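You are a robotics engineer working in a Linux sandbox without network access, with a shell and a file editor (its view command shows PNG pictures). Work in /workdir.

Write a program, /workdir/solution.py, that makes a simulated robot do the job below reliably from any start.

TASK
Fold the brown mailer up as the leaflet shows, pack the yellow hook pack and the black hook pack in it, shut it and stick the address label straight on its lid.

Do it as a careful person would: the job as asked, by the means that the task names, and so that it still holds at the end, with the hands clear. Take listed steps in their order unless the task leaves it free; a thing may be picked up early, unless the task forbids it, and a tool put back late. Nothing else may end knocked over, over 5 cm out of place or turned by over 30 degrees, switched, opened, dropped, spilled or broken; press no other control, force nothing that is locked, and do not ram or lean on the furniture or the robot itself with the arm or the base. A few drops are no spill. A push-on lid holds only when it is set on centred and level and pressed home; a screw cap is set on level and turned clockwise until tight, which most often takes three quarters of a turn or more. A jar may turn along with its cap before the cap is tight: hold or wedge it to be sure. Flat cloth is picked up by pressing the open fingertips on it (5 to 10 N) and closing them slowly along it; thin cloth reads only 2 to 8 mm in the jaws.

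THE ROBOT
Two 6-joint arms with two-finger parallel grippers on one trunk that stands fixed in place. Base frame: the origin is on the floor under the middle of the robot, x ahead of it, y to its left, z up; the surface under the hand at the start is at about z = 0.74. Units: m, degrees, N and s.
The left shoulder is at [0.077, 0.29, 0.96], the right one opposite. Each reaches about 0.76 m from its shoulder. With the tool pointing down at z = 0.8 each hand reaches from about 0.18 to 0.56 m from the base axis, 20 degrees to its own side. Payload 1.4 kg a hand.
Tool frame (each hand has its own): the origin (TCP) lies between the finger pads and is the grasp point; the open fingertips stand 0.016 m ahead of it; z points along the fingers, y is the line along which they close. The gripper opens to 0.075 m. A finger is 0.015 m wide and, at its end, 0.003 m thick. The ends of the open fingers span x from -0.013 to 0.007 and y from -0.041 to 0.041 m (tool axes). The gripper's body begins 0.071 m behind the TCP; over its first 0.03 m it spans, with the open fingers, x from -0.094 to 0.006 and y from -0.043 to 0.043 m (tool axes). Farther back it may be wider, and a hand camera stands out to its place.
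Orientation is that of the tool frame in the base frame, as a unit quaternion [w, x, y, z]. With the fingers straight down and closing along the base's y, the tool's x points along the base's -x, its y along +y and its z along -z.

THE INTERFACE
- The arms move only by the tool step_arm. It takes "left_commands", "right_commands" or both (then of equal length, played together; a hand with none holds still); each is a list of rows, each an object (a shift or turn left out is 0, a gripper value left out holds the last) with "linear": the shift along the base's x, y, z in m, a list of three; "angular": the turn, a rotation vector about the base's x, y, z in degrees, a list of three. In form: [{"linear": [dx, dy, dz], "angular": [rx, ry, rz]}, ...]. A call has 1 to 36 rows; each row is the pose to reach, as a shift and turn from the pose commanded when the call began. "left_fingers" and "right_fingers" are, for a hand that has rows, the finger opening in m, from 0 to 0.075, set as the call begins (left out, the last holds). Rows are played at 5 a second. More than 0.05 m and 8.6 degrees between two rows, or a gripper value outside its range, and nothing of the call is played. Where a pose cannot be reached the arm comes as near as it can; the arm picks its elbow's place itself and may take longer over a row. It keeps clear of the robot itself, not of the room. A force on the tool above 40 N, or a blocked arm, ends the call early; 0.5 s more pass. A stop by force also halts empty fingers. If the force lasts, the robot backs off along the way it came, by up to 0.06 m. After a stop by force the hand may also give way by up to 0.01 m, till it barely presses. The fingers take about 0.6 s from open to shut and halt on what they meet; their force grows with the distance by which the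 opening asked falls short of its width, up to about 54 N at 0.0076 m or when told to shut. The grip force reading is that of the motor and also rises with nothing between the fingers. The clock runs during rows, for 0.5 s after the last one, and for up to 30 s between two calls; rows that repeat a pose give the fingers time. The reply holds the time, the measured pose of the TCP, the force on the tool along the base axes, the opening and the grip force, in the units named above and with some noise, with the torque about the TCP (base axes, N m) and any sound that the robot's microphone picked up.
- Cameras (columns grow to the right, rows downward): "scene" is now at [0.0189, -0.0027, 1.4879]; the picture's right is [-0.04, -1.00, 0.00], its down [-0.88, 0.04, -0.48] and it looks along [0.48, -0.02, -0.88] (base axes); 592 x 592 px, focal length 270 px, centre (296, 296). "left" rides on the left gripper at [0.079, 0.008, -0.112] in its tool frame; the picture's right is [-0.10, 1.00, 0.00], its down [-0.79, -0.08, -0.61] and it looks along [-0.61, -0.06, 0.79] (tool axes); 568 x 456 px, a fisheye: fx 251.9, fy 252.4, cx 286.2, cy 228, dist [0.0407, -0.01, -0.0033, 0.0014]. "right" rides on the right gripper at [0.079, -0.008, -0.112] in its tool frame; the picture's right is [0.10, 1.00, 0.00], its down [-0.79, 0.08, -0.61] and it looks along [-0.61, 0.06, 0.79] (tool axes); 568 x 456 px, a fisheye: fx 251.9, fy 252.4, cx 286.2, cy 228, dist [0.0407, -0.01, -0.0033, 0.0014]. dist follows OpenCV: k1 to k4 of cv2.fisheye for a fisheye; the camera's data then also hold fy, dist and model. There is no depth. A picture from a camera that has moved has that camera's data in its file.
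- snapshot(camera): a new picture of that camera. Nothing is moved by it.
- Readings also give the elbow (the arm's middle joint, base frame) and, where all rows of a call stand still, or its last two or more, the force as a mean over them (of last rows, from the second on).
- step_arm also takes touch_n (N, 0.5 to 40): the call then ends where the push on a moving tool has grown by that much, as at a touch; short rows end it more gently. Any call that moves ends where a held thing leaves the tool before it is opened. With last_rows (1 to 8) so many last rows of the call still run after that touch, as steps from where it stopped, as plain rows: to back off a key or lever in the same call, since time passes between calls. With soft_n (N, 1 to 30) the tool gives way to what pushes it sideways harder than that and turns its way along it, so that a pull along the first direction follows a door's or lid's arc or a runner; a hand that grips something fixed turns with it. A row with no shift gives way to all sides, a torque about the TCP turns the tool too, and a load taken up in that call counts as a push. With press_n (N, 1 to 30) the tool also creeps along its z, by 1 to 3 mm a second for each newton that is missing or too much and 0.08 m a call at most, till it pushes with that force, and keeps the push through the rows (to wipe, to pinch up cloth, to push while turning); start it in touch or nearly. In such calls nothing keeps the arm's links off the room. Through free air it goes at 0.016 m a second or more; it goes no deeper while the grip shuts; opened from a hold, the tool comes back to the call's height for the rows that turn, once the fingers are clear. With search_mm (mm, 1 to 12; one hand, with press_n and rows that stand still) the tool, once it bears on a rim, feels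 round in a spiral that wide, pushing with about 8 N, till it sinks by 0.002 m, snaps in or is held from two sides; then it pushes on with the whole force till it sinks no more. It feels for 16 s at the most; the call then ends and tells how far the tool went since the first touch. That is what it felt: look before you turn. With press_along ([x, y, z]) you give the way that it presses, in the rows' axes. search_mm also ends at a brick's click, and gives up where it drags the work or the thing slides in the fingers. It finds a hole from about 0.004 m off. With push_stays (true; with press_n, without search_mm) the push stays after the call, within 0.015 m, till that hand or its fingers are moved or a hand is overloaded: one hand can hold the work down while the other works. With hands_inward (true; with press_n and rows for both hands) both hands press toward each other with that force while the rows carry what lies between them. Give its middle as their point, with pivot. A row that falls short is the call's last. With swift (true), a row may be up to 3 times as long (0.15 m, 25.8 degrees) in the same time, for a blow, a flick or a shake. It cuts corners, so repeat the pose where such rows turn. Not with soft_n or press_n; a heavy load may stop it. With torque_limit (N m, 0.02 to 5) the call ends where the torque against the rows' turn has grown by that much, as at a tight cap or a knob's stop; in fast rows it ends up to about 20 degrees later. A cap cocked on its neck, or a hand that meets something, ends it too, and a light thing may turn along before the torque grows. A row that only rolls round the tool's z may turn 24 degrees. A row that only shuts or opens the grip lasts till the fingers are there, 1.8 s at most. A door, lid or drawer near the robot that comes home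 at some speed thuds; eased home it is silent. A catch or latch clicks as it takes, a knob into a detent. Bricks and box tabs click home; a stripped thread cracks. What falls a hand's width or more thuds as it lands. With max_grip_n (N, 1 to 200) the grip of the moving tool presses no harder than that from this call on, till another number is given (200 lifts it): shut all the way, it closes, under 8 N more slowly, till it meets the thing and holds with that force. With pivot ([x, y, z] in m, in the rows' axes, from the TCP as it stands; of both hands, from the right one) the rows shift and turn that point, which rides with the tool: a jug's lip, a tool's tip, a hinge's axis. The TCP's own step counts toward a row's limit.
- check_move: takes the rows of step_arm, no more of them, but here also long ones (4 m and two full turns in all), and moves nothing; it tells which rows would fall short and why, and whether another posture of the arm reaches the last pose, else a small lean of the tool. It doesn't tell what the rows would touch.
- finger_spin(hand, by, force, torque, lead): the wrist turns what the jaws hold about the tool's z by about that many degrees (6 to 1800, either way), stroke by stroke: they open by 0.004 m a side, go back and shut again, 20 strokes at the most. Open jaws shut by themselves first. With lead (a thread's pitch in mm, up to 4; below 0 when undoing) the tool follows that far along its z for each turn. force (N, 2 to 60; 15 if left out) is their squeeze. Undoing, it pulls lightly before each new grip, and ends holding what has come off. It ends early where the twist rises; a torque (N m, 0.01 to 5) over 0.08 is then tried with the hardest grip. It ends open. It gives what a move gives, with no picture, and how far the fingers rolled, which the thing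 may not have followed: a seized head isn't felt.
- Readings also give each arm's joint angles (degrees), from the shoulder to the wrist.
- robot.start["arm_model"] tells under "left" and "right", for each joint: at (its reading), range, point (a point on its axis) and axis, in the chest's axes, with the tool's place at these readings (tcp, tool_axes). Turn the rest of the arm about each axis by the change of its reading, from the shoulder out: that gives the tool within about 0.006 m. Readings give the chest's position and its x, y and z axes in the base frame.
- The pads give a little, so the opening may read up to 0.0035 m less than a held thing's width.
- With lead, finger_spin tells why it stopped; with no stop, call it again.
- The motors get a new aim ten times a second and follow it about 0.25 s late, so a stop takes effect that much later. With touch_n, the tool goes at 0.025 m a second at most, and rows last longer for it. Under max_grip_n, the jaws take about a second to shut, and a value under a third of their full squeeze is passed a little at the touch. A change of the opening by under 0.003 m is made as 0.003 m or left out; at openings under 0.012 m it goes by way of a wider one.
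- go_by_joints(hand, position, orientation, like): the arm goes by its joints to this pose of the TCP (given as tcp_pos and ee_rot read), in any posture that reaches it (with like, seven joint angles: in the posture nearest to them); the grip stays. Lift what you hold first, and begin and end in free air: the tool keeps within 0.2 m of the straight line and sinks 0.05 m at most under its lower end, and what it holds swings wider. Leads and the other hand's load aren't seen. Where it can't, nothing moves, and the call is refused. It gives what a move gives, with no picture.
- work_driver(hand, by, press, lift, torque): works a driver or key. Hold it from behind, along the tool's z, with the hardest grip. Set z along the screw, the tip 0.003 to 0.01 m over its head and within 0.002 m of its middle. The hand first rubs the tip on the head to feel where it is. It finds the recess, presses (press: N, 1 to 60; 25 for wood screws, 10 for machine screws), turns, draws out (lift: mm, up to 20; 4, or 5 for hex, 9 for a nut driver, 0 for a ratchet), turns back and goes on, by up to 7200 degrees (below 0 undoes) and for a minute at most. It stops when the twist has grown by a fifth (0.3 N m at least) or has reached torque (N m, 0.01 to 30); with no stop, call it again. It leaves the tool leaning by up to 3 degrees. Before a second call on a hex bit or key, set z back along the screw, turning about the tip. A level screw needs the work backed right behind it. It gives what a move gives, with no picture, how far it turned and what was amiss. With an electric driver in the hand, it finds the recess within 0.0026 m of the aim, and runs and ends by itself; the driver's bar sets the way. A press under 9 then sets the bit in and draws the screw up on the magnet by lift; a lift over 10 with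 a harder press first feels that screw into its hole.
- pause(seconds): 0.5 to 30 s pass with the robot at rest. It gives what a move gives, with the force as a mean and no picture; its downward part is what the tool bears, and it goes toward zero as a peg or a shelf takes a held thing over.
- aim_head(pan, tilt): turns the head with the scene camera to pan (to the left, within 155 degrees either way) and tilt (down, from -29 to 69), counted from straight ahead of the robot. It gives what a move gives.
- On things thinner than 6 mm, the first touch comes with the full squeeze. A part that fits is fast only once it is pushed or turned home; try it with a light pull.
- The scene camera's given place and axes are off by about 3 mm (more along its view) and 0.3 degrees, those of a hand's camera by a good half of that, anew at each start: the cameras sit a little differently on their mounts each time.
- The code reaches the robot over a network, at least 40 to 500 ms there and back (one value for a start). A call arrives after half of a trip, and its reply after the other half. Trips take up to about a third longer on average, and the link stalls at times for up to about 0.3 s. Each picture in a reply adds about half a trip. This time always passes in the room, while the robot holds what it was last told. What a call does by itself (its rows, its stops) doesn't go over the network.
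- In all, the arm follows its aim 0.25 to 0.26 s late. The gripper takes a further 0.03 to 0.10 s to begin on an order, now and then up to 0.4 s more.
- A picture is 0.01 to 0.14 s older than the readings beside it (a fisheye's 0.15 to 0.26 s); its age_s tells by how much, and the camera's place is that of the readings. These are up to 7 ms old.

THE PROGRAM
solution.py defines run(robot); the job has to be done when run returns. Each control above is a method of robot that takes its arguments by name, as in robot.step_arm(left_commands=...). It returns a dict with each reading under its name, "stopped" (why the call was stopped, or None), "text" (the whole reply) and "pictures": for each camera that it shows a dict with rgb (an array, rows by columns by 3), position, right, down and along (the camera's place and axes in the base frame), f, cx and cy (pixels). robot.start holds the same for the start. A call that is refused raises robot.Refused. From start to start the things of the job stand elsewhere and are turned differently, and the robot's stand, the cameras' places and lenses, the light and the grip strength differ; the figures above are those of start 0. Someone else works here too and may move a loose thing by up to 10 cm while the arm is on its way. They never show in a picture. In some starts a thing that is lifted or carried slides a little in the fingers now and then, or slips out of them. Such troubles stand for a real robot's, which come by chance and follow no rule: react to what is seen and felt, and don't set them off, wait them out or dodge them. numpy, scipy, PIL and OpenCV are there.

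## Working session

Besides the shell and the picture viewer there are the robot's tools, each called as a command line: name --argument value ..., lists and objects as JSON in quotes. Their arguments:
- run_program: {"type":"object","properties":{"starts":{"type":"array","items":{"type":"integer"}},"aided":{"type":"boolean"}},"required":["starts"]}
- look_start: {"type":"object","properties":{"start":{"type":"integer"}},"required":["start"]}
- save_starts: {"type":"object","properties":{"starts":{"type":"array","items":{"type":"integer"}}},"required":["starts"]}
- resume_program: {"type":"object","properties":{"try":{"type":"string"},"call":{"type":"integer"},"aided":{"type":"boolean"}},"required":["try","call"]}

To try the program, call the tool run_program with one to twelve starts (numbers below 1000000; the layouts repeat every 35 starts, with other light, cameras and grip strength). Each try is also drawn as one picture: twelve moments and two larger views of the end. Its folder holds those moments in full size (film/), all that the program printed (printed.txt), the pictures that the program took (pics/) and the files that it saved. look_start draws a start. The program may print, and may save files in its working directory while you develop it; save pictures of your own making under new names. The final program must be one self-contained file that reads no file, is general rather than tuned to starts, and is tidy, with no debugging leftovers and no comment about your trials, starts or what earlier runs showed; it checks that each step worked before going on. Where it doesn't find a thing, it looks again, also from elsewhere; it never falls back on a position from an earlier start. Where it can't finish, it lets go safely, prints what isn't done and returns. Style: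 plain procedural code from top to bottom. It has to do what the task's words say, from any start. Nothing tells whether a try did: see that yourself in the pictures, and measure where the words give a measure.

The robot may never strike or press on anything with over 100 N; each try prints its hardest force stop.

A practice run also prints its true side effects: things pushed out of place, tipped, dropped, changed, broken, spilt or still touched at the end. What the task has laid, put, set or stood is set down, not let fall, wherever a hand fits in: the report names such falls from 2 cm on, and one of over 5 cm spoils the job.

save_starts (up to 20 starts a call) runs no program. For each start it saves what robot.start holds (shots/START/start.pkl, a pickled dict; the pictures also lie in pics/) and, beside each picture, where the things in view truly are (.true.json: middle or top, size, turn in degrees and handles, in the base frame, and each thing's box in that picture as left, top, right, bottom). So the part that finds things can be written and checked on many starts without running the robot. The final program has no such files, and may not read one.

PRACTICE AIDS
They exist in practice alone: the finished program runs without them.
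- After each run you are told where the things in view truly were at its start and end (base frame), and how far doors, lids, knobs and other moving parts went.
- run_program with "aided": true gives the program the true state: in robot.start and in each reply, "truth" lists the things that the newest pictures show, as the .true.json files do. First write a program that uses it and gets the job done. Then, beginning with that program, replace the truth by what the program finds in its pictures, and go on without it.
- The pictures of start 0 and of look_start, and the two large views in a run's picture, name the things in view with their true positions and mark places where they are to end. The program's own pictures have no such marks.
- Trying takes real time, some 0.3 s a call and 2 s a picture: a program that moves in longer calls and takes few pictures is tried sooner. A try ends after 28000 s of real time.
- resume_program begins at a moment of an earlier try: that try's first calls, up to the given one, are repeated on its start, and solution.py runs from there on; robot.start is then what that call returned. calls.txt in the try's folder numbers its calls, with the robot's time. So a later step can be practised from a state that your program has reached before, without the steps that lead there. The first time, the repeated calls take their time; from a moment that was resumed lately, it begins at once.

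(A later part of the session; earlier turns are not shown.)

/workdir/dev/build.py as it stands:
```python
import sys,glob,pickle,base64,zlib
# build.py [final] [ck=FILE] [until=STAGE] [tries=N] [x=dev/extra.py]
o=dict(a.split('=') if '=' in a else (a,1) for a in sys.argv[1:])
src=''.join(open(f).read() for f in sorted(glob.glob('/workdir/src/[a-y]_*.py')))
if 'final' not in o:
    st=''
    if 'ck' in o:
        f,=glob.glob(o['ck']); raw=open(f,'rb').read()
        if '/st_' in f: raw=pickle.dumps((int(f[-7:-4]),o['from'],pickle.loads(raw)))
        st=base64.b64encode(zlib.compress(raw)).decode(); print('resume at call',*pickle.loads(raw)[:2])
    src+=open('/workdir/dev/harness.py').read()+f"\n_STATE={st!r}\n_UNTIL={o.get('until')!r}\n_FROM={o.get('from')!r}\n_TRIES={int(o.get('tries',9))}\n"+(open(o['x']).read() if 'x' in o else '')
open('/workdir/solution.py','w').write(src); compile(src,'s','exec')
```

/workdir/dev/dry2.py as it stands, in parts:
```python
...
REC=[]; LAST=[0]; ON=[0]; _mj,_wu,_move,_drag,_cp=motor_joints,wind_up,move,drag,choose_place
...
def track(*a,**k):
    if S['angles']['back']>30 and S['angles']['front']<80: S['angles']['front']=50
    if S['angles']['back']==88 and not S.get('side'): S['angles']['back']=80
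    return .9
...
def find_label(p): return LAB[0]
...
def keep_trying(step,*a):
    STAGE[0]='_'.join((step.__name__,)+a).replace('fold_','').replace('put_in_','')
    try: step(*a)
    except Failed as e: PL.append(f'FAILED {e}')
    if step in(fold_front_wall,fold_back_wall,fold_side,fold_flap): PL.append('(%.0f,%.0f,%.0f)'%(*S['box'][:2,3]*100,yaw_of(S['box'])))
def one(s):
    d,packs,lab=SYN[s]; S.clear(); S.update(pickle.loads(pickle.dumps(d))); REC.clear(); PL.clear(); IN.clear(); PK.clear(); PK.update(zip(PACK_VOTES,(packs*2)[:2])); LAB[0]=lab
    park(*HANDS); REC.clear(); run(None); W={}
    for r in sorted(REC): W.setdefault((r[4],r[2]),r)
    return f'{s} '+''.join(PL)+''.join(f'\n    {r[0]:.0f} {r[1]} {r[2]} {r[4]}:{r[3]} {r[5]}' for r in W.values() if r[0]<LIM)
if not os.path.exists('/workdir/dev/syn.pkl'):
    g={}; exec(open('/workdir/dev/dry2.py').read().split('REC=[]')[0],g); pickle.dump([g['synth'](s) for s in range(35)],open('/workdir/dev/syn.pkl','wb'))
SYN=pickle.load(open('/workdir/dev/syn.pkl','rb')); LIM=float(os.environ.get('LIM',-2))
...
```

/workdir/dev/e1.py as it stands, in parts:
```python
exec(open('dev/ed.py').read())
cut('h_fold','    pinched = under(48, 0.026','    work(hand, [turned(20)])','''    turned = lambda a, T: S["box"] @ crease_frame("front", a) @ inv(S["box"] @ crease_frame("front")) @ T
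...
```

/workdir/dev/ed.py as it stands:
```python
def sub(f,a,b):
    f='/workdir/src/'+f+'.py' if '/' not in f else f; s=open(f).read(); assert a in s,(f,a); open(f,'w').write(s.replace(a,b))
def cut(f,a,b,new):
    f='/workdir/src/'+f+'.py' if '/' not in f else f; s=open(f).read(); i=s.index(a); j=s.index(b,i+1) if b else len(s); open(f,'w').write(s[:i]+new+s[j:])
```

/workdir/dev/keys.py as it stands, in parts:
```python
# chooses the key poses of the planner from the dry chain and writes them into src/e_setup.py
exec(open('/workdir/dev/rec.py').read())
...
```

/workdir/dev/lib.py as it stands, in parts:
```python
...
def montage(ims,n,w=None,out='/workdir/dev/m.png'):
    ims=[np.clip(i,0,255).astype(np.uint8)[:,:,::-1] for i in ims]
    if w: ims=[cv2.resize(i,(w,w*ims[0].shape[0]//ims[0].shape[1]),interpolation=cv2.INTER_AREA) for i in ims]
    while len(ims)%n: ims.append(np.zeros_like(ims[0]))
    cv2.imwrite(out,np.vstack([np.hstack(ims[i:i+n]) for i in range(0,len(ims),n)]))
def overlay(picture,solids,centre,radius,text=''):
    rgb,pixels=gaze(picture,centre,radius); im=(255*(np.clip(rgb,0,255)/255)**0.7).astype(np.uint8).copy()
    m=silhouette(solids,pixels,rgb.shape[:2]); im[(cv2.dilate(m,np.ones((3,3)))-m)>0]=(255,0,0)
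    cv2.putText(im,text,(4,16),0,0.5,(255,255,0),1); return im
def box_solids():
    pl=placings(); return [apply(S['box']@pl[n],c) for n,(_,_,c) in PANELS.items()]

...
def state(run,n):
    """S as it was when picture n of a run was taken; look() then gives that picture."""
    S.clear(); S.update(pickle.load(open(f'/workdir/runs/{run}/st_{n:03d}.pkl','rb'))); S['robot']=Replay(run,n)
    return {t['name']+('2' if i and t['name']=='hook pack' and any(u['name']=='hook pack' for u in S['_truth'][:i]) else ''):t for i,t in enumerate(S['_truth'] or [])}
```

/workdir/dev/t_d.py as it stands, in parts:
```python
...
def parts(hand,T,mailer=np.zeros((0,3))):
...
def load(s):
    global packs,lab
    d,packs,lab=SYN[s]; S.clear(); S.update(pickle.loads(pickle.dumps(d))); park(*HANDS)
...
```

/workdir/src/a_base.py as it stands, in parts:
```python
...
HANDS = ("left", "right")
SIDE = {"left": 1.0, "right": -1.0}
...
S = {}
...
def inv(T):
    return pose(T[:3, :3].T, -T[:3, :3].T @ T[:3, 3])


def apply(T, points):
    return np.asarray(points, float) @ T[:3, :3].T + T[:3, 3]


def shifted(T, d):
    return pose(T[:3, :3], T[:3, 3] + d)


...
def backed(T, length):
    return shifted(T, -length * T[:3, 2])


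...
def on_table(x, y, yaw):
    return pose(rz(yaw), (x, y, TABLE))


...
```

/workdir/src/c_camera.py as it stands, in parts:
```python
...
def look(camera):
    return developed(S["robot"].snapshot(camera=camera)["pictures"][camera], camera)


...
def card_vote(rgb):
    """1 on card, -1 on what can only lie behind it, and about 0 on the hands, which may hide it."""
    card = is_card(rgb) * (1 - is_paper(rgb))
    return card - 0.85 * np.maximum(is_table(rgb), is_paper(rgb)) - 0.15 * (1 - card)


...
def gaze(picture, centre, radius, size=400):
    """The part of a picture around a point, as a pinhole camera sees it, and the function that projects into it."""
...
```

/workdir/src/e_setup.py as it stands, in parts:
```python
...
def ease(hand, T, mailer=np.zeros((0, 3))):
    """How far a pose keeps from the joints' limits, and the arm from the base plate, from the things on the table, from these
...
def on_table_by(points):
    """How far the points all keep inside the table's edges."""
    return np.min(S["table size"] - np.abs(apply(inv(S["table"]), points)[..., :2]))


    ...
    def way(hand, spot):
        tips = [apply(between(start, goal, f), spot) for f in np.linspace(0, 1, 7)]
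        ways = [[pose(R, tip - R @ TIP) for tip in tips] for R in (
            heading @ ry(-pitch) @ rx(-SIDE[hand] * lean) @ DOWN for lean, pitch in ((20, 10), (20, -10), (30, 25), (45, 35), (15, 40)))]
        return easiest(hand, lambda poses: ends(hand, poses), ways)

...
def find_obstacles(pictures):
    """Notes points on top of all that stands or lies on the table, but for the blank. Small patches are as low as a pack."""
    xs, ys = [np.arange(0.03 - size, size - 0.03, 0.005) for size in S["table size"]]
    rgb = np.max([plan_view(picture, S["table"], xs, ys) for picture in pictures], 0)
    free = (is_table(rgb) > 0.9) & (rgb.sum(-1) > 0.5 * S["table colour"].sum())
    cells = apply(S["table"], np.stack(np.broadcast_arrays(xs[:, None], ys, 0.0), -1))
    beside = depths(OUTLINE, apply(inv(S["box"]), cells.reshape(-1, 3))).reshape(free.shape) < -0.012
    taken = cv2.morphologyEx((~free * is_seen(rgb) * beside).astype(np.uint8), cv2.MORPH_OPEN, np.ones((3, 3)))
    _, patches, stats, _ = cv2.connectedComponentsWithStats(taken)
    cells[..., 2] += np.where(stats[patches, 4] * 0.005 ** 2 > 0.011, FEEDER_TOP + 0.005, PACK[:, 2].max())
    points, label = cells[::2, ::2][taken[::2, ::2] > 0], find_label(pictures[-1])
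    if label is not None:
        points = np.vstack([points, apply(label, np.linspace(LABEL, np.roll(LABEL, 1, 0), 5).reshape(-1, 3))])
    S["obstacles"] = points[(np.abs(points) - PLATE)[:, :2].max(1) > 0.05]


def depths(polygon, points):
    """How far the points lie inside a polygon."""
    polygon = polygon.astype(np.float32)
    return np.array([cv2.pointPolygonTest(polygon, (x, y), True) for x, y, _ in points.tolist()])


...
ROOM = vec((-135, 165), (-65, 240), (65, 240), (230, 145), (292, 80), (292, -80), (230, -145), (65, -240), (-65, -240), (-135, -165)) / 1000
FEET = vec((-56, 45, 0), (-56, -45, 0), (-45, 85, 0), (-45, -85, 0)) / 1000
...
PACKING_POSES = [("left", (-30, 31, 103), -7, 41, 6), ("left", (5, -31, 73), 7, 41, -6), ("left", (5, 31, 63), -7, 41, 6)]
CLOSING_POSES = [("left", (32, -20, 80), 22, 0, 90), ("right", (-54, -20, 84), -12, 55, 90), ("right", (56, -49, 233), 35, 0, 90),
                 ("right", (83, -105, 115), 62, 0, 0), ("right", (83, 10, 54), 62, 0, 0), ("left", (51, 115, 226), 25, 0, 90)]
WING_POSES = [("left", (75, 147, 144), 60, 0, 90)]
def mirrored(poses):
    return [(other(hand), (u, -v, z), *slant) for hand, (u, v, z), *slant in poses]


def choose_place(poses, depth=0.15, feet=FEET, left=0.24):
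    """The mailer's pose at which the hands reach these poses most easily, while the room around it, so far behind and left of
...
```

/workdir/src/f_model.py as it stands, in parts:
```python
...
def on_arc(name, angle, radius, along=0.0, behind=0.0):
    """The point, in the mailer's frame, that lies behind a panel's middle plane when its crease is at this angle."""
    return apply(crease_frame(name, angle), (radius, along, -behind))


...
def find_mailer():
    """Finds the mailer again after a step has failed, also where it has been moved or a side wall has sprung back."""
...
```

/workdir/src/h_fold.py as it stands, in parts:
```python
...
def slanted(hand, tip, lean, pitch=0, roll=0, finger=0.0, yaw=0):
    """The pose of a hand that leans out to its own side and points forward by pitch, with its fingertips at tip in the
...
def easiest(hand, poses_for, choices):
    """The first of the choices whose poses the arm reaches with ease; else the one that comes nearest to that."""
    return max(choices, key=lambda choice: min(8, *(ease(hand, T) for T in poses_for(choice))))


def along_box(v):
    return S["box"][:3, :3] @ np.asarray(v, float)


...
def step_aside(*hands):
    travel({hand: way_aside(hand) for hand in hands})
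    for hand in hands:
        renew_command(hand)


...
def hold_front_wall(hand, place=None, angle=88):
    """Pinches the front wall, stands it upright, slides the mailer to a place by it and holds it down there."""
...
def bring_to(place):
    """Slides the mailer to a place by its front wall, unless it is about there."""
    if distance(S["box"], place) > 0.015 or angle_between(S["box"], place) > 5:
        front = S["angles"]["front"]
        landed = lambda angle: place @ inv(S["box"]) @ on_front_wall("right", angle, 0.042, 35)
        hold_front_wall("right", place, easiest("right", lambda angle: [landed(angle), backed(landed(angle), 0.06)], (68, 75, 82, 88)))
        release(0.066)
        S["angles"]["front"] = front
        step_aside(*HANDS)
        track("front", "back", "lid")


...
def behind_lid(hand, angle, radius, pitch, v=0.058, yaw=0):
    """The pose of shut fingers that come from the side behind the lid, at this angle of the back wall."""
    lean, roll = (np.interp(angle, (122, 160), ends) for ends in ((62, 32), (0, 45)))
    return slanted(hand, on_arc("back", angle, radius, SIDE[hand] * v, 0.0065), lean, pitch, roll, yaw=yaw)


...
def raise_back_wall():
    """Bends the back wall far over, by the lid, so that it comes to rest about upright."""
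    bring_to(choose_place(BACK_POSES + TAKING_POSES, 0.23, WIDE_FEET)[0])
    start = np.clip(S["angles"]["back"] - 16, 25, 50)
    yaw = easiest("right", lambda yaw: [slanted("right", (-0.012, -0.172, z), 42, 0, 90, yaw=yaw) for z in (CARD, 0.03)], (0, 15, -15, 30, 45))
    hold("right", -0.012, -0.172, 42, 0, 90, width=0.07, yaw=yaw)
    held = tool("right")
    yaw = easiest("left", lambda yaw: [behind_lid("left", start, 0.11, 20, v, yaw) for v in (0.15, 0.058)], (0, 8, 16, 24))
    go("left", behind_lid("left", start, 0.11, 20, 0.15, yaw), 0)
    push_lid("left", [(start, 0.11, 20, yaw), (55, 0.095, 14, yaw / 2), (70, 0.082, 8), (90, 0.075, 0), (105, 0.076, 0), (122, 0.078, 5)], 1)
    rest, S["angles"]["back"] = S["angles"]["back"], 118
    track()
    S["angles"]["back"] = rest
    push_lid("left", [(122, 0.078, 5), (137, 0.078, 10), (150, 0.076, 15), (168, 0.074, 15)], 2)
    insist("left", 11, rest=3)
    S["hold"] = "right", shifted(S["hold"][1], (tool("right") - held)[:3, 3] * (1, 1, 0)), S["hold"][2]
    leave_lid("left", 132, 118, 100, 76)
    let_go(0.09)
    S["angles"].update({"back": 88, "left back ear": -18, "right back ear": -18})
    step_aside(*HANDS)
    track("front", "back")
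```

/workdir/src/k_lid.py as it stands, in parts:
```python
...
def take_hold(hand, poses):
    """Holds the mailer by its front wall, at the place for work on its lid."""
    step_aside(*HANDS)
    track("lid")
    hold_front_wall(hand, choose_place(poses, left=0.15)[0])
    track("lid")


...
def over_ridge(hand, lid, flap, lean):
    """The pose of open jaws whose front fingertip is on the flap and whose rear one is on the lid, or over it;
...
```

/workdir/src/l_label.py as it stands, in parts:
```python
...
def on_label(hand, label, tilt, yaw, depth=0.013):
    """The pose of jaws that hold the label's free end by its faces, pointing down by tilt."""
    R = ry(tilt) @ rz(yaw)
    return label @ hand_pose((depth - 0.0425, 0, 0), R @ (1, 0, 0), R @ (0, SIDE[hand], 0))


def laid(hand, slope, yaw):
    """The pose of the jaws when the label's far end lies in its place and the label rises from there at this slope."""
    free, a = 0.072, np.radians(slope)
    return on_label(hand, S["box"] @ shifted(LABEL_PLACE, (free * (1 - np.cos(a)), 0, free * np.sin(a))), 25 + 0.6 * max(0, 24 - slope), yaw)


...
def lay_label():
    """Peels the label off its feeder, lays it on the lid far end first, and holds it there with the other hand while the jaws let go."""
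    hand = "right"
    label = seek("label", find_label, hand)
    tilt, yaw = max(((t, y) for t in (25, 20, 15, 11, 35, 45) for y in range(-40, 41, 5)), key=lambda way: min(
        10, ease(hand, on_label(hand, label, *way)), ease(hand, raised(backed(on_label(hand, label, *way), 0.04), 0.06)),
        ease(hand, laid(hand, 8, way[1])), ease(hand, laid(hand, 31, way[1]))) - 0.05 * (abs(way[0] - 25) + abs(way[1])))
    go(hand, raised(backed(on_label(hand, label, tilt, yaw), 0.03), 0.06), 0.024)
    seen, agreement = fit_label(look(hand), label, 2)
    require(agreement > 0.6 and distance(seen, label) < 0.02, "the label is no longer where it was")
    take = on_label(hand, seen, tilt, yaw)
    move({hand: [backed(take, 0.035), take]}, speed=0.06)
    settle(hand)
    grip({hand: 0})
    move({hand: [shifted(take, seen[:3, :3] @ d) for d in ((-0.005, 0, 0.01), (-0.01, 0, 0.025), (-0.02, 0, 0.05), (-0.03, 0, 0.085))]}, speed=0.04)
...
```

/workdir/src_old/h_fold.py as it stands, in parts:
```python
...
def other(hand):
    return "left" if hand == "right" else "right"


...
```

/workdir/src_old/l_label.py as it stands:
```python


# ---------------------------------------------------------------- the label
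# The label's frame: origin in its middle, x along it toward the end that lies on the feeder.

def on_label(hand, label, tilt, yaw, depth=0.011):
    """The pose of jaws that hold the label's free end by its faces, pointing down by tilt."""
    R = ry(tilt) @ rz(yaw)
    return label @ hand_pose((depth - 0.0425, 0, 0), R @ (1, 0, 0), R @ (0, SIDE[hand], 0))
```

```bash
cd /workdir; cat > dev/t_d2.py <<'EOF'
__name__='x'
exec(open('/workdir/dev/t_d.py').read())
load(27); hand='right'
m=lambda T:min(parts(hand,T).items(),key=lambda t:t[1])
for box in (on_table(.44,.14,-1),on_table(.42,.10,12)):
  S['box']=box
  for y in range(-30,11,5):
    print(y,[(t,*m(on_label(hand,lab,t,y))) for t in (11,15,25)],m(laid(hand,8,y)),m(laid(hand,31,y)))
EOF
python3 dev/t_d2.py; cat src/k_lid.py
```

```text
-30 [(11, 'things', 10), (15, 'things', 11), (25, 'j', 9)] ('j', -91) ('j', -94)
-25 [(11, 'things', 11), (15, 'things', 11), (25, 'j', 8)] ('j', -68) ('j', -68)
-20 [(11, 'things', 12), (15, 'things', 12), (25, 'j', 6)] ('j', -45) ('j', -42)
-15 [(11, 'j', 6), (15, 'j', 6), (25, 'j', -13)] ('j', -23) ('j', -17)
-10 [(11, 'j', -13), (15, 'j', -13), (25, 'j', -20)] ('j', 12) ('j', 22)
-5 [(11, 'j', -20), (15, 'j', -21), (25, 'j', -29)] ('j', 32) ('j', 27)
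0 [(11, 'j', -29), (15, 'j', -30), (25, 'j', -40)] ('plate', 34) ('j', 31)
5 [(11, 'j', -39), (15, 'j', -41), (25, 'j', -54)] ('plate', 32) ('plate', 29)
10 [(11, 'j', -51), (15, 'j', -55), (25, 'j', -70)] ('plate', 31) ('plate', 28)
-30 [(11, 'things', 10), (15, 'things', 11), (25, 'j', 9)] ('j', 17) ('j', 20)
-25 [(11, 'things', 11), (15, 'things', 11), (25, 'j', 8)] ('j', 29) ('j', 22)
-20 [(11, 'things', 12), (15, 'things', 12), (25, 'j', 6)] ('plate', 27) ('j', 24)
-15 [(11, 'j', 6), (15, 'j', 6), (25, 'j', -13)] ('plate', 25) ('plate', 23)
-10 [(11, 'j', -13), (15, 'j', -13), (25, 'j', -20)] ('plate', 24) ('plate', 22)
-5 [(11, 'j', -20), (15, 'j', -21), (25, 'j', -29)] ('plate', 23) ('plate', 21)
0 [(11, 'j', -29), (15, 'j', -30), (25, 'j', -40)] ('plate', 23) ('plate', 20)
5 [(11, 'j', -39), (15, 'j', -41), (25, 'j', -54)] ('plate', 23) ('plate', 20)
10 [(11, 'j', -51), (15, 'j', -55), (25, 'j', -70)] ('plate', 24) ('plate', 21)


# ---------------------------------------------------------------- the lid

def twist_wing(hand):
    """Pinches a wing of the standing lid and turns it forward; the lid leans back a little so that the wing clears the side."""
    name, lid = hand + " wing", S["angles"]["lid"]
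    start = S["box"] @ placings()[name]
    grasp = lambda lean: inv(start) @ slanted(hand, on_arc(name, S["angles"][name], 0.018, -SIDE[hand] * 0.185), lean, 0, 90)
    at = lambda lean, back, angle: S["box"] @ placings({"lid": lid - back, name: angle})[name] @ grasp(lean)
    lean = easiest(hand, lambda lean: [backed(start @ grasp(lean), 0.05), at(lean, 10, 25), at(lean, 0, 95)], (42, 50, 35, 58, 28))
    pinch(hand, start @ grasp(lean), 0.05, 0.13, back=0.05)
    work(hand, [at(lean, *way) for way in ((10, 25), (10, 50), (5, 75), (0, 95))], speed=0.08, rest=3)
    work(hand, [at(lean, 0, 72), at(lean, 0, 50)], speed=0.08)
    work(hand, [at(lean, 0, 50)], fingers={hand: 0.03}, rest=2)
    work(hand, [backed(at(lean, 0, 50), 0.06)])
    S["angles"][name] = 50


def crease_wing(hand):
    """Pushes a wing on round with the front finger and shuts the jaws on wing and lid.
    So sharp a fold springs back to about square."""
    name, along, width = hand + " wing", -SIDE[hand] * 0.18, 0.054
    front = lambda a: slanted(hand, on_arc(name, a, 0.036, along, np.interp(a, (60, 100), (0.0045, 0.0015))), 60, 0, 90, -width / 2)
    hop(hand, backed(front(20), 0.04), 0.13, width)
    work(hand, [front(20)] + [(front(a), spring(name, a) / 0.036 * tangent(name, a)) for a in range(45, 136, 15)], speed=0.07)
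    shut = slanted(hand, on_arc(name, 180, 0.032, along, 0.0015), 60, 0, 90)
    work(hand, [shut], fingers={hand: 0}, rest=10)
    thickness = opening(hand)
    work(hand, [shut], fingers={hand: width}, rest=2)
    work(hand, [front(a) for a in (135, 115, 95, 80)] + [backed(front(80), 0.05)], speed=0.1)
    require(0.004 < thickness < 0.012, f"the {hand} wing was not folded")
    S["angles"][name] = 96


def take_hold(hand, poses):
    """Holds the mailer by its front wall, at the place for work on its lid."""
    step_aside(*HANDS)
    track("lid")
    hold_front_wall(hand, choose_place(poses, left=0.15)[0])
    track("lid")


def fold_wing(hand):
    take_hold(other(hand), 3 * WING_POSES + CLOSING_POSES if hand == "left" else mirrored(WING_POSES) + CLOSING_POSES)
    if S["angles"][hand + " wing"] < 40:
        twist_wing(hand)
    crease_wing(hand)
    step_aside(hand)
    release(0.04)


def fold_flap():
    """Pinches the tuck flap and bends it forward, leaning the lid back to get further."""
    hand = "right"
    take_hold(other(hand), CLOSING_POSES)
    start = S["angles"]["lid"]

    def at(lean, flap, lid):
        point = apply(placings({"lid": lid, "flap": flap})["flap"], (0.2475, 0.02 * SIDE[hand], CARD / 2))
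        return slanted(hand, point, lean, flap + lid + S["angles"]["back"] - 90, 90)

    lean = easiest(hand, lambda lean: [backed(at(lean, 0, start), 0.05), at(lean, 100, -28)], (35, 42, 49, 56, 63))
    pinch(hand, at(lean, 0, start), 0.06, 0.22, back=0.05)
    work(hand, [at(lean, flap, -0.28 * flap) for flap in (20, 40, 60, 80, 100)], speed=0.08, rest=6)
    work(hand, [at(lean, 80, -12), at(lean, 58, 8), at(lean, 56, 0)], speed=0.08)
    work(hand, [at(lean, 56, 0)], fingers={hand: 0.04}, rest=2)
    work(hand, [backed(at(lean, 56, 0), 0.06)])
    S["angles"].update(flap=55, lid=0)
    release(0.04)
    step_aside(*HANDS)
    track("lid", "flap", also=[{"flap": 0}])
    require(S["angles"]["flap"] > 25, "the tuck flap did not stay bent")


def over_ridge(hand, lid, flap, lean):
    """The pose of open jaws whose front fingertip is on the flap and whose rear one is on the lid, or over it;
    their opening; and the force that holds both creases at these angles."""
    placed, width = placings({"lid": lid, "flap": flap}), np.interp(flap, (80, 100), (0.054, 0.042))
    point = apply(placed["flap"], (0.2625, 0.01 * SIDE[hand], -0.001))
    depth = apply(inv(crease_frame("lid", lid)), point)[2] + 0.0025
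    levers = [np.cross(point - apply(placed[name], PANELS[name][1][:3, 3]), (0, 1, 0))[[0, 2]] for name in ("lid", "flap")]
    u, z = np.linalg.solve(levers, [spring("lid", lid), spring("flap", flap)])
    pitch = max(0, lid - np.degrees(np.arccos(depth / width)))
    return slanted(hand, point, lean, pitch, 90, -width / 2), width, along_box((u * np.interp(lid, (35, 49), (0.9, 0.4)), 0, z))


def tuck_flap(hand, lean):
    """Pushes the flap in with the front finger and leads the lid down with the rear one, till the flap is behind the
    front wall. The mailer backs onto the other hand, whose give tells where it is. Gives the lead that the hand needed."""
    box, stop, lead = S["box"], tool(other(hand)), np.zeros(3)
    for way in ((0, 0), (15, 58), (26, 67), (31, 78), (33, 90), (35, 100), (38, 110), (43, 116), (49, 118), (54, 118), (58, 118), (62, 118), (66, 116)):
        way = np.maximum(way, (S["angles"]["lid"], S["angles"]["flap"]))
        for _ in range(3):
            T, width, force = over_ridge(hand, *way, lean)
            move({hand: [(shifted(T, lead), force)]}, speed=0.05, fingers={hand: width})
            S["box"] = shifted(box, along_box((max(0, (apply(tool(other(hand)), TIP) - apply(stop, TIP)) @ box[:3, 0]), 0, 0)))
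            off = apply(over_ridge(hand, *way, lean)[0], TIP) - apply(tool(hand), TIP)
            lead = np.clip(lead + 0.6 * off, -0.016, 0.016)
            if np.linalg.norm(off) < 0.0035:
                break
        require(np.linalg.norm(off) < 0.015, "the tuck flap jammed")
    return lead


def shut_lid():
    on_lid = lambda hand, lid, pitch, lean: slanted(hand, on_arc("lid", lid, 0.076, 0.01 * SIDE[hand], 0.0025), lean, pitch, 90, 0.021)
    above = lambda hand, lean, out=0: shifted(over_ridge(hand, S["angles"]["lid"], S["angles"]["flap"], lean)[0], along_box((0, SIDE[hand] * out, 0.035)))
    behind = lambda hand, u=0.02: shifted(behind_lid(hand, 90, 0.052, 0, -0.01), along_box((u, 0, 0)))
    hand, lean = max(((h, lean) for lean in (25, 35, 45) for h in HANDS), key=lambda way: min(
        8, *(ease(way[0], T) for T in (above(*way), above(*way, 0.11), on_lid(way[0], 90, -8, way[1]))),
        *(ease(other(way[0]), backed(behind(other(way[0])), back)) for back in (0, 0.13))))
    holder = other(hand)
    clear = behind(holder)
    go(holder, backed(clear, 0.13), 0)
    move({holder: [clear, behind(holder, -0.004)]}, speed=0.08, rest=2)
    track("lid", "flap", also=[{"lid": 43, "flap": 70}])
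    go(hand, above(hand, lean, 0.11), 0.054)
    go(hand, above(hand, lean))
    lead = tuck_flap(hand, lean)
    move({hand: [(shifted(on_lid(hand, a, pitch, lean), share * lead), along_box((2.5 * share, 0, -1.5)))
                 for a, pitch, share in ((69, 36, 1), (73, 28, 0.6), (78, 12, 0), (84, 0, 0), (88, -8, 0))]}, speed=0.05)
    home = on_lid(hand, 90, -8, lean)
    move({hand: [(home, (0, 0, -7))], holder: clear}, speed=0.05, rest=3)
    move({hand: [home, raised(home, 0.008)]}, speed=0.08)
    grip({hand: 0.075})
    move({hand: raised(home, 0.09), holder: backed(clear, 0.08)}, speed=0.08)
    S["angles"].update(lid=90, flap=90)
    step_aside(*HANDS)
    track("lid", "flap", also=[{"lid": 50, "flap": 50}], cameras=HANDS)
    require(S["angles"]["lid"] > 76, "the lid did not stay shut")
```

```bash
cd /workdir; python3 - <<'EOF'
exec(open('dev/ed.py').read())
sub('src/e_setup.py','''CLOSING_POSES = [("left", (32, -20, 80), 22, 0, 90), ("right", (-54, -20, 84), -12, 55, 90), ("right", (56, -49, 233), 35, 0, 90),
                 ("right", (83, -105, 115), 62, 0, 0), ("right", (83, 10, 54), 62, 0, 0), ("left", (51, 115, 226), 25, 0, 90)]''',
'''CLOSING_POSES = [("left", (32, -20, 80), 22, 0, 90), ("right", (56, -49, 233), 35, 0, 90), ("right", (83, -105, 115), 62, 0, 0),
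                 ("right", (83, 10, 54), 62, 0, 0), ("left", (51, 115, 226), 25, 0, 90)]''')
sub('src/e_setup.py','''    points, label = cells[::2, ::2][taken[::2, ::2] > 0], find_label(pictures[-1])
    if label is not None:
        points = np.vstack([points, apply(label, np.linspace''','''    points, S["label"] = cells[::2, ::2][taken[::2, ::2] > 0], find_label(pictures[-1])
    if S["label"] is not None:
        points = np.vstack([points, apply(S["label"], np.linspace''')
sub('src/k_lid.py','''def take_hold(hand, poses):
    """Holds the mailer by its front wall, at the place for work on its lid."""
    step_aside(*HANDS)
    track("lid")
    hold_front_wall(hand, choose_place(poses, left=0.15)[0])''','''def take_hold(hand, poses=()):
    """Holds the mailer by its front wall, at a place that suits these poses, the shutting of the lid and the laying of the label."""
    taking = lambda yaw: [] if S["label"] is None else [on_label("right", S["label"], 20, yaw)]
    laying = "right", (-54, -20, 84), easiest("right", taking, sorted(range(-40, 41, 5), key=abs)), 55, 90
    step_aside(*HANDS)
    track("lid")
    hold_front_wall(hand, choose_place([*poses, *CLOSING_POSES, laying], left=0.15)[0])''')
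sub('src/k_lid.py','3 * WING_POSES + CLOSING_POSES if hand == "left" else mirrored(WING_POSES) + CLOSING_POSES)','3 * WING_POSES if hand == "left" else mirrored(WING_POSES))')
sub('src/k_lid.py','take_hold(other(hand), CLOSING_POSES)','take_hold(other(hand))')
sub('src/h_fold.py','min(8, *(ease(hand, T) for T in poses_for(choice))))','min([8, *(ease(hand, T) for T in poses_for(choice))]))')
sub('dev/dry2.py',"LAB[0]=lab\n","LAB[0]=S['label']=lab\n")
EOF
export OMP_NUM_THREADS=1 OPENBLAS_NUM_THREADS=1; python3 dev/build.py tries=3; nproc; time LIM=-3 python3 dev/dry2.py
```

```text
1
0 d(35,-2,10)(39,-2,-2)(44,-0,-1)(43,4,3)(41,1,1)
1 d(44,-4,-4)(40,-2,1)(40,-6,-4)(41,-4,-2)turn(41,-1,2)
2 d(40,6,-0)(38,4,-5)(35,-13,-15)(38,5,-6)(41,6,1)
3 d(41,14,1)(38,8,-2)(40,11,8)(38,17,10)draw(36,7,4)
    -3 plate r stick_label:stick_label>lay_label (-53, -19, 84)
4 d(37,26,6)(43,10,12)(42,9,5)(42,10,5)(41,10,-2)
5 d(38,11,2)(37,6,-3)(41,12,8)(37,18,10)(37,7,6)
6 d(41,11,1)(38,7,-1)(38,10,7)(39,16,10)(41,3,2)
7 d(39,-1,-0)(41,-1,-5)(36,-17,-13)(38,-10,-8)(41,3,1)
8 d(41,11,0)(39,3,-2)(36,-1,-14)(37,12,1)draw(41,6,1)
9 d(43,2,-3)(39,-0,-5)(40,2,7)(39,5,-5)drawturndraw(41,-1,2)
10 d(35,1,11)(39,-2,-3)(36,3,-1)(38,4,-1)(41,1,2)
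11 d(41,10,1)(40,0,-5)(36,-16,-12)(39,-9,-7)(41,5,2)
12 d(41,8,0)(38,4,-0)(42,7,4)(42,11,5)turndrawturn(41,1,2)
13 d(40,10,-2)(38,5,-3)(38,7,12)(35,12,-1)(41,7,1)
14 d(35,10,12)(37,8,-3)(39,11,10)(38,17,11)(36,7,4)
    -3 plate r stick_label:stick_label>lay_label (-53, -20, 84)
15 d(36,29,5)(37,18,7)(42,10,6)(41,11,6)(40,13,-5)
16 d(35,10,13)(39,5,-1)(35,-12,-15)(36,19,12)turn(40,7,1)
    -4 plate l front_wall:drag>drag (-59, 124, 2)
17 d(41,17,1)(37,6,-4)(41,12,8)(38,18,11)(40,7,2)
18 d(40,-0,-1)(42,-5,-2)(36,-13,-13)(40,2,-4)turn(41,-1,2)
19 ddd(48,11,-1)(44,9,3)(44,8,4)(44,13,5)draw(44,5,-3)
    -13 obs r side_right:fold_back_ear>hop (79, -170, 44)
    -6 wall l pack_black:seek>park (169, 282, 251)
    -4 wall l back_wall:lift_lid>hop (50, 197, 107)
20 d(42,3,-3)(42,-10,-6)(36,-10,-15)(39,-3,-9)drawdrawdrawturn(41,0,1)
    -12 wall l pack_yellow:draw_pack>go_round (22, 374, 311)
    -9 wall l pack_black:packed>park (-62, 269, 395)
    -6 wall l stick_label:labelled>park (-37, 256, 343)
    -6 wall l front_wall:drag>park (1, 217, 315)
    -4 wall l wing_left:take_hold>step_aside (-38, 301, 330)
21 d(36,-6,-3)(36,-6,-2)(34,-6,-18)(38,-7,-10)(41,2,2)
22 d(41,18,1)(38,9,-1)(33,-5,-18)(35,20,9)(36,11,4)
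    -5 plate r stick_label:stick_label>lay_label (-53, -20, 84)
23 d(36,8,-3)(36,7,3)(35,-7,-15)(35,21,14)turn(35,11,3)
    -12 card l pack_black:carry_in>go_round (140, 230, 100)
    -7 plate r stick_label:stick_label>lay_label (-53, -20, 84)
24 d(40,13,3)(39,13,4)(36,-3,-14)(36,4,-4)drawturn(39,11,-2)
25 d(41,3,-0)(38,-1,-7)(39,9,7)(40,11,7)(41,1,3)
26 d(34,9,14)(38,4,-4)(35,-13,-13)(36,19,12)turn(40,6,1)
27 d(36,29,-4)(42,20,15)(41,17,7)(38,21,11)turn(44,15,-1)
    -13 j r stick_label:stick_label>lay_label (273, -42, 75)
    -5 j l shut_lid:shut_lid>go (56, 120, 229)
    -5 j l side_left:fold_back_ear>hop (84, 170, 53)
28 d(35,-0,11)(37,-2,-9)(39,-0,6)(36,5,1)(38,-3,0)
29 d(35,7,11)(38,1,-6)(41,10,8)(39,14,6)turn(40,4,2)
30 d(44,-1,-3)(43,-8,-2)(40,-2,-2)(40,-0,1)(41,-0,2)
31 d(33,-4,15)(37,-7,-3)(40,6,-1)(40,10,5)drawturn(41,0,3)
32 d(35,8,12)(37,2,-7)(41,8,3)(40,14,7)(41,2,2)
33 d(35,5,11)(36,0,-12)(41,4,4)(38,11,10)(40,1,3)
    -7 plate r back_wall:raise_back_wall>leave_lid (-12, -171, 3)
    -6 plate r stick_label:stick_label>lay_label (-128, -395, 106)
34 d(40,10,-2)(38,5,0)(34,-13,-15)(36,12,0)(41,6,1)
    -4 plate l front_wall:drag>drag (-153, 81, 2)
real	5m24.877s
user	10m32.483s
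sys	0m0.485s
```

```bash
cd /workdir; python3 - <<'EOF'
exec(open('dev/ed.py').read())
sub('src/k_lid.py','''    laying = "right", (-54, -20, 84), easiest("right", taking, sorted(range(-40, 41, 5), key=abs)), 55, 90
''','''    yaw = easiest("right", taking, sorted(range(-40, 41, 5), key=abs))
    laying = [("right", (-54, -20, 84), yaw, 55, 90), ("right", (-54, -20, 84), min(yaw, -12), 55, 90), ("right", (-19, -20, 100), yaw, 65, 90)]
''')
sub('src/k_lid.py','*CLOSING_POSES, laying]','*CLOSING_POSES, *laying]')
sub('src/l_label.py','ease(hand, laid(hand, 8, way[1])), ease(hand, laid(hand, 31, way[1])))','ease(hand, shifted(laid(hand, 8, way[1]), along_box((-0.025, 0, 0.011)))), ease(hand, laid(hand, 8, way[1])),\n        ease(hand, laid(hand, 31, way[1])))')
EOF
cat > dev/t_d5.py <<'EOF'
__name__='x'
exec(open('/workdir/dev/t_d.py').read())
for s in [int(a) for a in sys.argv[1:]]:
    load(s); LAB[0]=S['label']=lab; S['box']=on_table(.4,.1,0); REC.clear(); PL.clear()
    for p in packs: S['obstacles']=S['obstacles'][np.linalg.norm((S['obstacles']-p[:3,3])[:,:2],axis=1)>.06]
    S['angles'].update({'front':90,'back':90,'left outer':90,'right outer':90,'left top':90,'right top':90,'left inner':90,'right inner':90,'left wing':90,'right wing':90})
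    for st in (fold_flap,shut_lid,stick_label): keep_trying(st)
    W={}
    for r in sorted(REC): W.setdefault((r[4],r[2]),r)
    print(f'{s} '+''.join(PL)+''.join(f'\n    {r[0]:.0f} {r[1]} {r[2]} {r[4]}:{r[3]} {r[5]}' for r in W.values() if r[0]<0))
EOF
python3 dev/t_d5.py 3 14 22 23 27 33 15 4
```

```text
3 (41,6,2)
14 (41,6,2)
22 (40,9,-1)
23 (40,10,-1)
27 (44,13,5)
    -27 j r shut_lid:<module>>shut_lid (66, 2, 54)
33 (40,5,2)
    -6 plate r stick_label:stick_label>lay_label (-124, -433, 106)
15 (40,12,-4)
4 (41,10,-2)
```

```bash
cd /workdir; cat > dev/t_d6.py <<'EOF'
__name__='x'
exec(open('/workdir/dev/t_d.py').read())
load(27); out=[]
for p in packs: S['obstacles']=S['obstacles'][np.linalg.norm((S['obstacles']-p[:3,3])[:,:2],axis=1)>.06]
S['angles'].update({'front':90,'back':90,'lid':0,'flap':55})
on_lid = lambda hand, lid, pitch, lean: slanted(hand, on_arc("lid", lid, 0.076, 0.01 * SIDE[hand], 0.0025), lean, pitch, 90, 0.021)
above = lambda hand, lean, out=0: shifted(over_ridge(hand, S["angles"]["lid"], S["angles"]["flap"], lean)[0], along_box((0, SIDE[hand] * out, 0.035)))
behind = lambda hand, u=0.02: shifted(behind_lid(hand, 90, 0.052, 0, -0.01), along_box((u, 0, 0)))
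pk={y:max(ease('right',on_label('right',lab,t,y)) for t in (11,15,20)) for y in (-25,-20,-17,-15,-13)}
for x,y,yaw in itertools.product(np.arange(.36,.48,.02),np.arange(.08,.24,.02),range(-6,19,4)):
    B=S['box']=on_table(x,y,yaw); ft=on_table_by(apply(B,FEET)); room=depths(np.minimum(ROOM,(.15,.15)), apply(inv(B), S["obstacles"])).max()
    if ft<-.004 or room>.015: continue
    sh=max((min(*(ease(h, T) for T in (above(h,l), above(h,l, 0.11), on_lid(h, 90, -8, l))),*(ease(other(h), backed(behind(other(h)), back)) for back in (0, 0.13))),h,l) for l in (25,35,45,55) for h in HANDS)
    lb=max(min(pk[w],ease('right',laid('right',8,w)),ease('right',laid('right',31,w))) for w in pk)
    fl=max(ease('right',slanted('right',(.056,-.049,.233),l,0,90)) for l in (35,49,63))
    out.append((min(sh[0],lb,fl),x,y,yaw,ft*1000,room*1000,sh[0],sh[1],sh[2],lb,fl))
for o in sorted(out)[::-1][:8]: print(*[round(v,2) if not isinstance(v,str) else v for v in o])
EOF
python3 dev/t_d6.py
```

```text
-20.03 0.44 0.16 2 1.04 -76.73 -20.03 right 55 -18.99 27.31
-22.62 0.46 0.14 -2 -0.93 -56.32 -20.02 left 25 -22.62 31.77
-25.71 0.42 0.18 6 3.46 -92.16 -25.71 right 55 -16.28 21.3
-27.6 0.46 0.14 2 1.04 -57.44 -27.6 right 55 1.42 19.93
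-29.88 0.38 0.22 10 6.31 -119.57 -29.88 right 55 -28.81 18.53
-30.06 0.4 0.2 6 3.46 -109.96 -22.19 right 55 -30.06 26.63
-30.51 0.44 0.16 6 3.46 -74.36 -30.51 right 55 1.42 13.24
-32.12 0.42 0.18 2 1.04 -96.02 -18.33 left 55 -32.12 32.55
```

```bash
cd /workdir; sed -i 's/\*CLOSING_POSES, \*laying\], left=0.15)/*CLOSING_POSES, *laying], feet=FEET[:2], left=0.15)/' src/k_lid.py; python3 dev/t_d5.py 27 15 4 19 1 30
```

```text
27 (45,11,1)
    -3 j l shut_lid:shut_lid>go (56, 120, 229)
    -2 j r shut_lid:<module>>shut_lid (82, 9, 53)
15 (40,9,-1)
4 (39,10,0)
19 (44,5,-3)
1 (41,1,1)
30 (41,1,1)
```

```bash
cd /workdir; cat src/f_model.py | sed -n 40,110p; cat dev/t_track2.py
```

```text
    for name, (parent, crease, _) in PANELS.items():
        out[name] = out[parent] @ crease @ pose(ry(-angles[name])) @ UNCREASE[name] if angles[name] else out[parent]
    return out


def crease_frame(name, angle=0.0):
    """The frame of a panel at this angle, in the mailer's frame: x from its crease outward, z the way it folds."""
    return placings()[PANELS[name][0]] @ PANELS[name][1] @ pose(ry(-angle))


def on_arc(name, angle, radius, along=0.0, behind=0.0):
    """The point, in the mailer's frame, that lies behind a panel's middle plane when its crease is at this angle."""
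    return apply(crease_frame(name, angle), (radius, along, -behind))


def mailer_edges():
    """Points along the edges of all panels."""
    placed = placings()
    return np.vstack([apply(S["box"] @ placed[name], np.linspace(corners, np.roll(corners, 2, 0), 4).reshape(-1, 3)[1::2])
                      for name, (_, _, corners) in PANELS.items()])


def track(*names, also=(), cameras=(), within=0):
    """Measures anew where the mailer stands, and the angles of the named creases; also: other angles that they may have.
    within: how far (mm) it may have been moved. Gives how well the pictures agree."""
    pictures = [look(camera) for camera in ("scene", *cameras)]
    colour = pictures[0]["colour"]
    pictures[0]["colour"] = np.where(is_paper(colour)[..., None] > 0, without_arms(pictures[0], S["reply"])["colour"], colour)

    def solids_of(x):
        box, placed = nudged(S["box"], x), placings({n: S["angles"][n] + a for n, a in zip(names, x[3:])})
        return [apply(box @ placed[n], corners) for n, (_, _, corners) in PANELS.items()]

    for reach in (within, 0, 0):
        folds = [[angles.get(n, S["angles"][n]) - S["angles"][n] for n in names] for angles in ({}, *also)]
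        steps = range(-reach, reach + 1, 24)
        starts = [np.r_[u, v, yaw, fold] for u, v, yaw, fold in itertools.product(steps, steps, range(-reach // 3, reach // 3 + 1, 10), folds)]
        points = np.vstack([solid for fold in folds for solid in solids_of(np.r_[0, 0, 0, fold])])
        centre = (points.min(0) + points.max(0)) / 2
        radius = np.linalg.norm(points - centre, axis=1).max() + 0.05 + reach / 1000
        x, agreement = fit_solids(pictures, card_vote, centre, radius, solids_of, vec(10, 10, 4, *[12] * len(names)), starts)
        require(agreement > 0.33, "the mailer is not where it was")
        S["box"] = nudged(S["box"], x)
        S["angles"].update({n: S["angles"][n] + a for n, a in zip(names, x[3:])})
        if not reach and np.hypot(x[0], x[1]) < 25 and agreement > 0.7:
            break
    return agreement


def find_mailer():
    """Finds the mailer again after a step has failed, also where it has been moved or a side wall has sprung back."""
    park(*HANDS)
    if S["angles"]["front"] < 10:
        locate_blank()
    loose = [f"{S['side']} {part}" for part in ("outer", "top", "inner")] if "side" in S and not S["clicks"] else []
    sprung = [dict(zip(loose, angles)) for angles in ((0, 0, 0), (48, 40, 60), (90, 80, 100)) if loose]
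    walls = [] if S.get("side") == "right" or S["clicks"] else ["front", "back"]
    if loose and walls:
        S["angles"].update(front=52, back=80)
    box, angles = S["box"], dict(S["angles"])
    for within in (120, 264):
        with contextlib.suppress(Failed):
            if track(*walls, "lid", *loose, also=sprung, within=within) > 0.7 and on_table_by(S["box"][:3, 3]) > 0:
                return
        S.update(box=box, angles=dict(angles))
    raise Failed("the mailer was not found again")
exec(open('/workdir/dev/lib.py').read())
from multiprocessing import Pool
def one(run):
    L=open(f'/workdir/runs/{run}/log.txt').read().split('\n'); out=[]
    for i,l in enumerate(L):
        m=re.match(r'(\d+) \S*track PIC scene',l)
        if m and L[i+1].startswith('   track'):
            old=L[i+1].split(); names=[n for n in ('front','back','lid','flap') if n in old]
            try: t=state(run,int(m[1])); a=track(*names)
            except Exception as e: out.append(f'{run} {m[1]} {e} {L[i+1][:60]}'); continue
            x,y=map(float,re.search(r'at \[\s*(\S+)\s+(\S+?)\s*\]',L[i+1]).groups()); d=S['box'][:2,3]*1000-(x,y)
            da=[S['angles'][n]-float(old[old.index(n)+1].split('/')[0]) for n in names]
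            if np.abs(d).max()>1.5 or np.abs(da+[0]).max()>3 or a<float(old[1])-.08: out.append(f'{run[4:]} {m[1]} {" ".join(old[1:-4])} -> {a:.2f} d{d} {np.round(da)}')
    return out
with Pool(2) as P:
    for o in P.map(one,['103_start26','103_start3','103_start19','103_start4','102_start31','102_start9']): print(*o,sep='\n')
```

```bash
cd /workdir; python3 dev/t_track2.py 2>&1 | cut -c1-170; grep -n -A1 "^112 " runs/103_start3/log.txt | cut -c1-200;  grep -n -B3 -A2 "^153 " runs/103_start19/log.txt | cut -c1-200
```

```text
start26 153 0.95 box-5,+2,+1 front 47/-999 back 44/-999 lid -2/-999 -> 0.95 d[-0.2  0.6] [ 0. -5. -4.]
start26 395 0.73 box-6,+1,-3 lid -38/-999 -> 0.94 d[-0.1 -1.1] [38.]
start26 416 0.75 box-7,+1,-2 lid -38/-999 -> 0.68 d[0.1 0. ] [4.]
start26 423 0.71 box-5,+2,-2 t1 lid -38/-0 -> 0.63 d[-0.4  0.3] [3.]
start26 437 0.74 box-7,+1,-2 lid -37/-999 -> 0.67 d[-0.4  0.1] [4.]
start3 101 0.96 box-2,-2,+0 back 42/-999 -> 0.96 d[-0.5  0.5] [-5.]
start3 112 0.96 box-3,-3,+0 front 46/-999 back 42/-999 lid -4/-999 -> 0.96 d[-1.2 -0.3] [  1. -14.  19.]
start19 153 0.94 box+1,-2,+0 front 49/-999 back 70/-999 lid 14/1 at -> 0.81 d[0.7 2.3] [ -0. -82.  17.]
start4 217 0.94 box+4,-4,+0 lid 1/-999 right outer 1/-999 right top 6/-999 right inner 14/-999 -> 0.91 d[-1.7 -0.1] [-1.]
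start31 110 0.92 box+1,-0,+0 front 49/-999 back 44/-999 lid 1/-999 -> 0.93 d[-0.7  0. ] [  0.  -0. -10.]
start31 144 0.72 box+1,-4,-0 -> 0.67 d[-0.5  1.7] []
start31 348 0.97 box-0,-1,-0 lid -2/-999 flap 59/-999 at -> 0.97 d[ 0. -0.] [ 0. -6.]
start31 351 0.94 box-1,-0,+0 lid -2/-3 flap 69/-999 -> 0.94 d[-0.2 -0.1] [-0.  3.]
start9 115 0.97 box+3,-0,-0 front 48/-999 back 44/-999 lid -1/-999 -> 0.97 d[-0.3 -0.1] [ 1. -2. -4.]
start9 349 0.93 box+3,-1,-1 lid -2/-999 flap 55/-999 -> 0.93 d[-0.2  0.2] [ 0. -3.]
start9 352 0.92 box+2,+0,+1 lid -3/-4 flap 66/-999 -> 0.93 d[ 0.4 -0. ] [  0. -12.]
119:112 track>track PIC scene
120-   track 0.96 box-3,-3,+0 front 46/-999 back 42/-999 lid -4/-999 at [383.7  73.7] -3
160-150 clear_hands R(-25,-204,100)d(-1,0,2)F(-1,0,-2)w75.0 |  box-0,-7,+2
161-151 clear_hands>park R(-145,-418,440)d(4,1,-0)F(-0,2,-4)w75.0 |  box-0,-7,+2
162-152 find_mailer>park L(-117,222,440)d(3,0,-3)F(-0,-1,-2)w20.0 R(-145,-418,440)d(4,1,-0)F(-1,1,-2)w75.0 |  box-0,-7,+2
163:153 track>track PIC scene
164-   track 0.94 box+1,-2,+0 front 49/-999 back 70/-999 lid 14/1 at [437.8  98. ] 4
165-154 hold>hop R(-12,-172,28)d(-2,-1,-1)F(-0,0,3)w69.9 |  box+1,-2,+0
```

```bash
cd /workdir; python3 - <<'EOF'
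exec(open('dev/ed.py').read())
sub('src/h_fold.py','track("front", "back", "lid")','track("front", "back")')
sub('src/f_model.py','''    walls = [] if S.get("side") == "right" or S["clicks"] else ["front", "back"]
    if loose and walls:
''','''    hinged = ["lid"] if S.get("side") == "right" or S["clicks"] else ["front", "back"]
    if loose and "front" in hinged:
''')
sub('src/f_model.py','track(*walls, "lid", *loose,','track(*hinged, *loose,')
EOF
cat > dev/t_d7.py <<'EOF'
exec(open('/workdir/dev/lib.py').read())
park=lambda *a:0
for r,n in (('103_start19',153),('103_start4',217)):
    t=state(r,n); b=S['box']; print({k:round(v) for k,v in S['angles'].items() if v}); find_mailer(); print({k:round(v) for k,v in S['angles'].items() if v},(S['box']-b)[:2,3]*1000)
t=state('103_start3',112); print(track('front','back'),{k:round(v) for k,v in S['angles'].items() if v})
EOF
python3 dev/t_d7.py; python3 dev/build.py tries=3
```

```text
{'front': 48, 'back': 38, 'lid': 2, 'left wing': 10, 'right front ear': 25}
{'front': 49, 'back': 80, 'lid': 2, 'left wing': 10, 'right front ear': 25} [-0.6 -5.5]
{'front': 88, 'back': 91, 'lid': 2, 'left front ear': 88, 'left back ear': 88, 'left wing': 10, 'left outer': 90, 'left top': 85, 'left inner': 95, 'right front ear': 88, 'right back ear': 88, 'right outer': 11, 'right top': 8, 'right inner': 7}
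{'front': 88, 'back': 91, 'lid': 1, 'left front ear': 88, 'left back ear': 88, 'left wing': 10, 'left outer': 90, 'left top': 85, 'left inner': 95, 'right front ear': 88, 'right back ear': 88, 'right outer': 1, 'right top': 10, 'right inner': 12} [ 0.2 -2. ]
0.9539293385675135 {'front': 45, 'back': 33, 'left wing': 10, 'right front ear': 25}
```

```bash
cd /workdir; cat > dev/t_d7.py <<'EOF'
exec(open('/workdir/dev/lib.py').read())
ims=[]
t=state('103_start3',112); track('front','back'); p=look('scene'); c=apply(S['box'],(.07,0,.05))
for b in (33,42):
    S['angles']['back']=b; ims.append(overlay(p,box_solids(),c,.27,f'back {b}'))
rgb,pix=gaze(p,c,.27); v=card_vote(rgb); ims.append(np.dstack([(v+1)*127]*3))
montage(ims,3,420)
EOF
python3 dev/t_d7.py; grep -n -A14 "^def is_paper" src/c_camera.py
```

```text
87:def is_paper(rgb):
88-    return ramp(rgb.sum(-1) / S["table colour"].sum(), 1.15, 1.45) * ramp(warmth(rgb), 0.075, 0.05)
89-
90-
91-def card_vote(rgb):
92-    """1 on card, -1 on what can only lie behind it, and about 0 on the hands, which may hide it."""
93-    card = is_card(rgb) * (1 - is_paper(rgb))
94-    return card - 0.85 * np.maximum(is_table(rgb), is_paper(rgb)) - 0.15 * (1 - card)
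95-
96-
97-def balance_scene_camera():
98-    """Finds the scene camera's colour cast from the robot's grey base plate."""
99-    plate = plan_view(look("scene"), pose(p=(0, 0, PLATE[2])), np.linspace(0.06, 0.14, 9), np.linspace(-0.2, 0.2, 41))
100-    grey = np.mean(plate[plate.sum(-1) < 1.2 * np.median(plate.sum(-1))], 0)
101-    gain = S["gain"]["scene"] / grey
```

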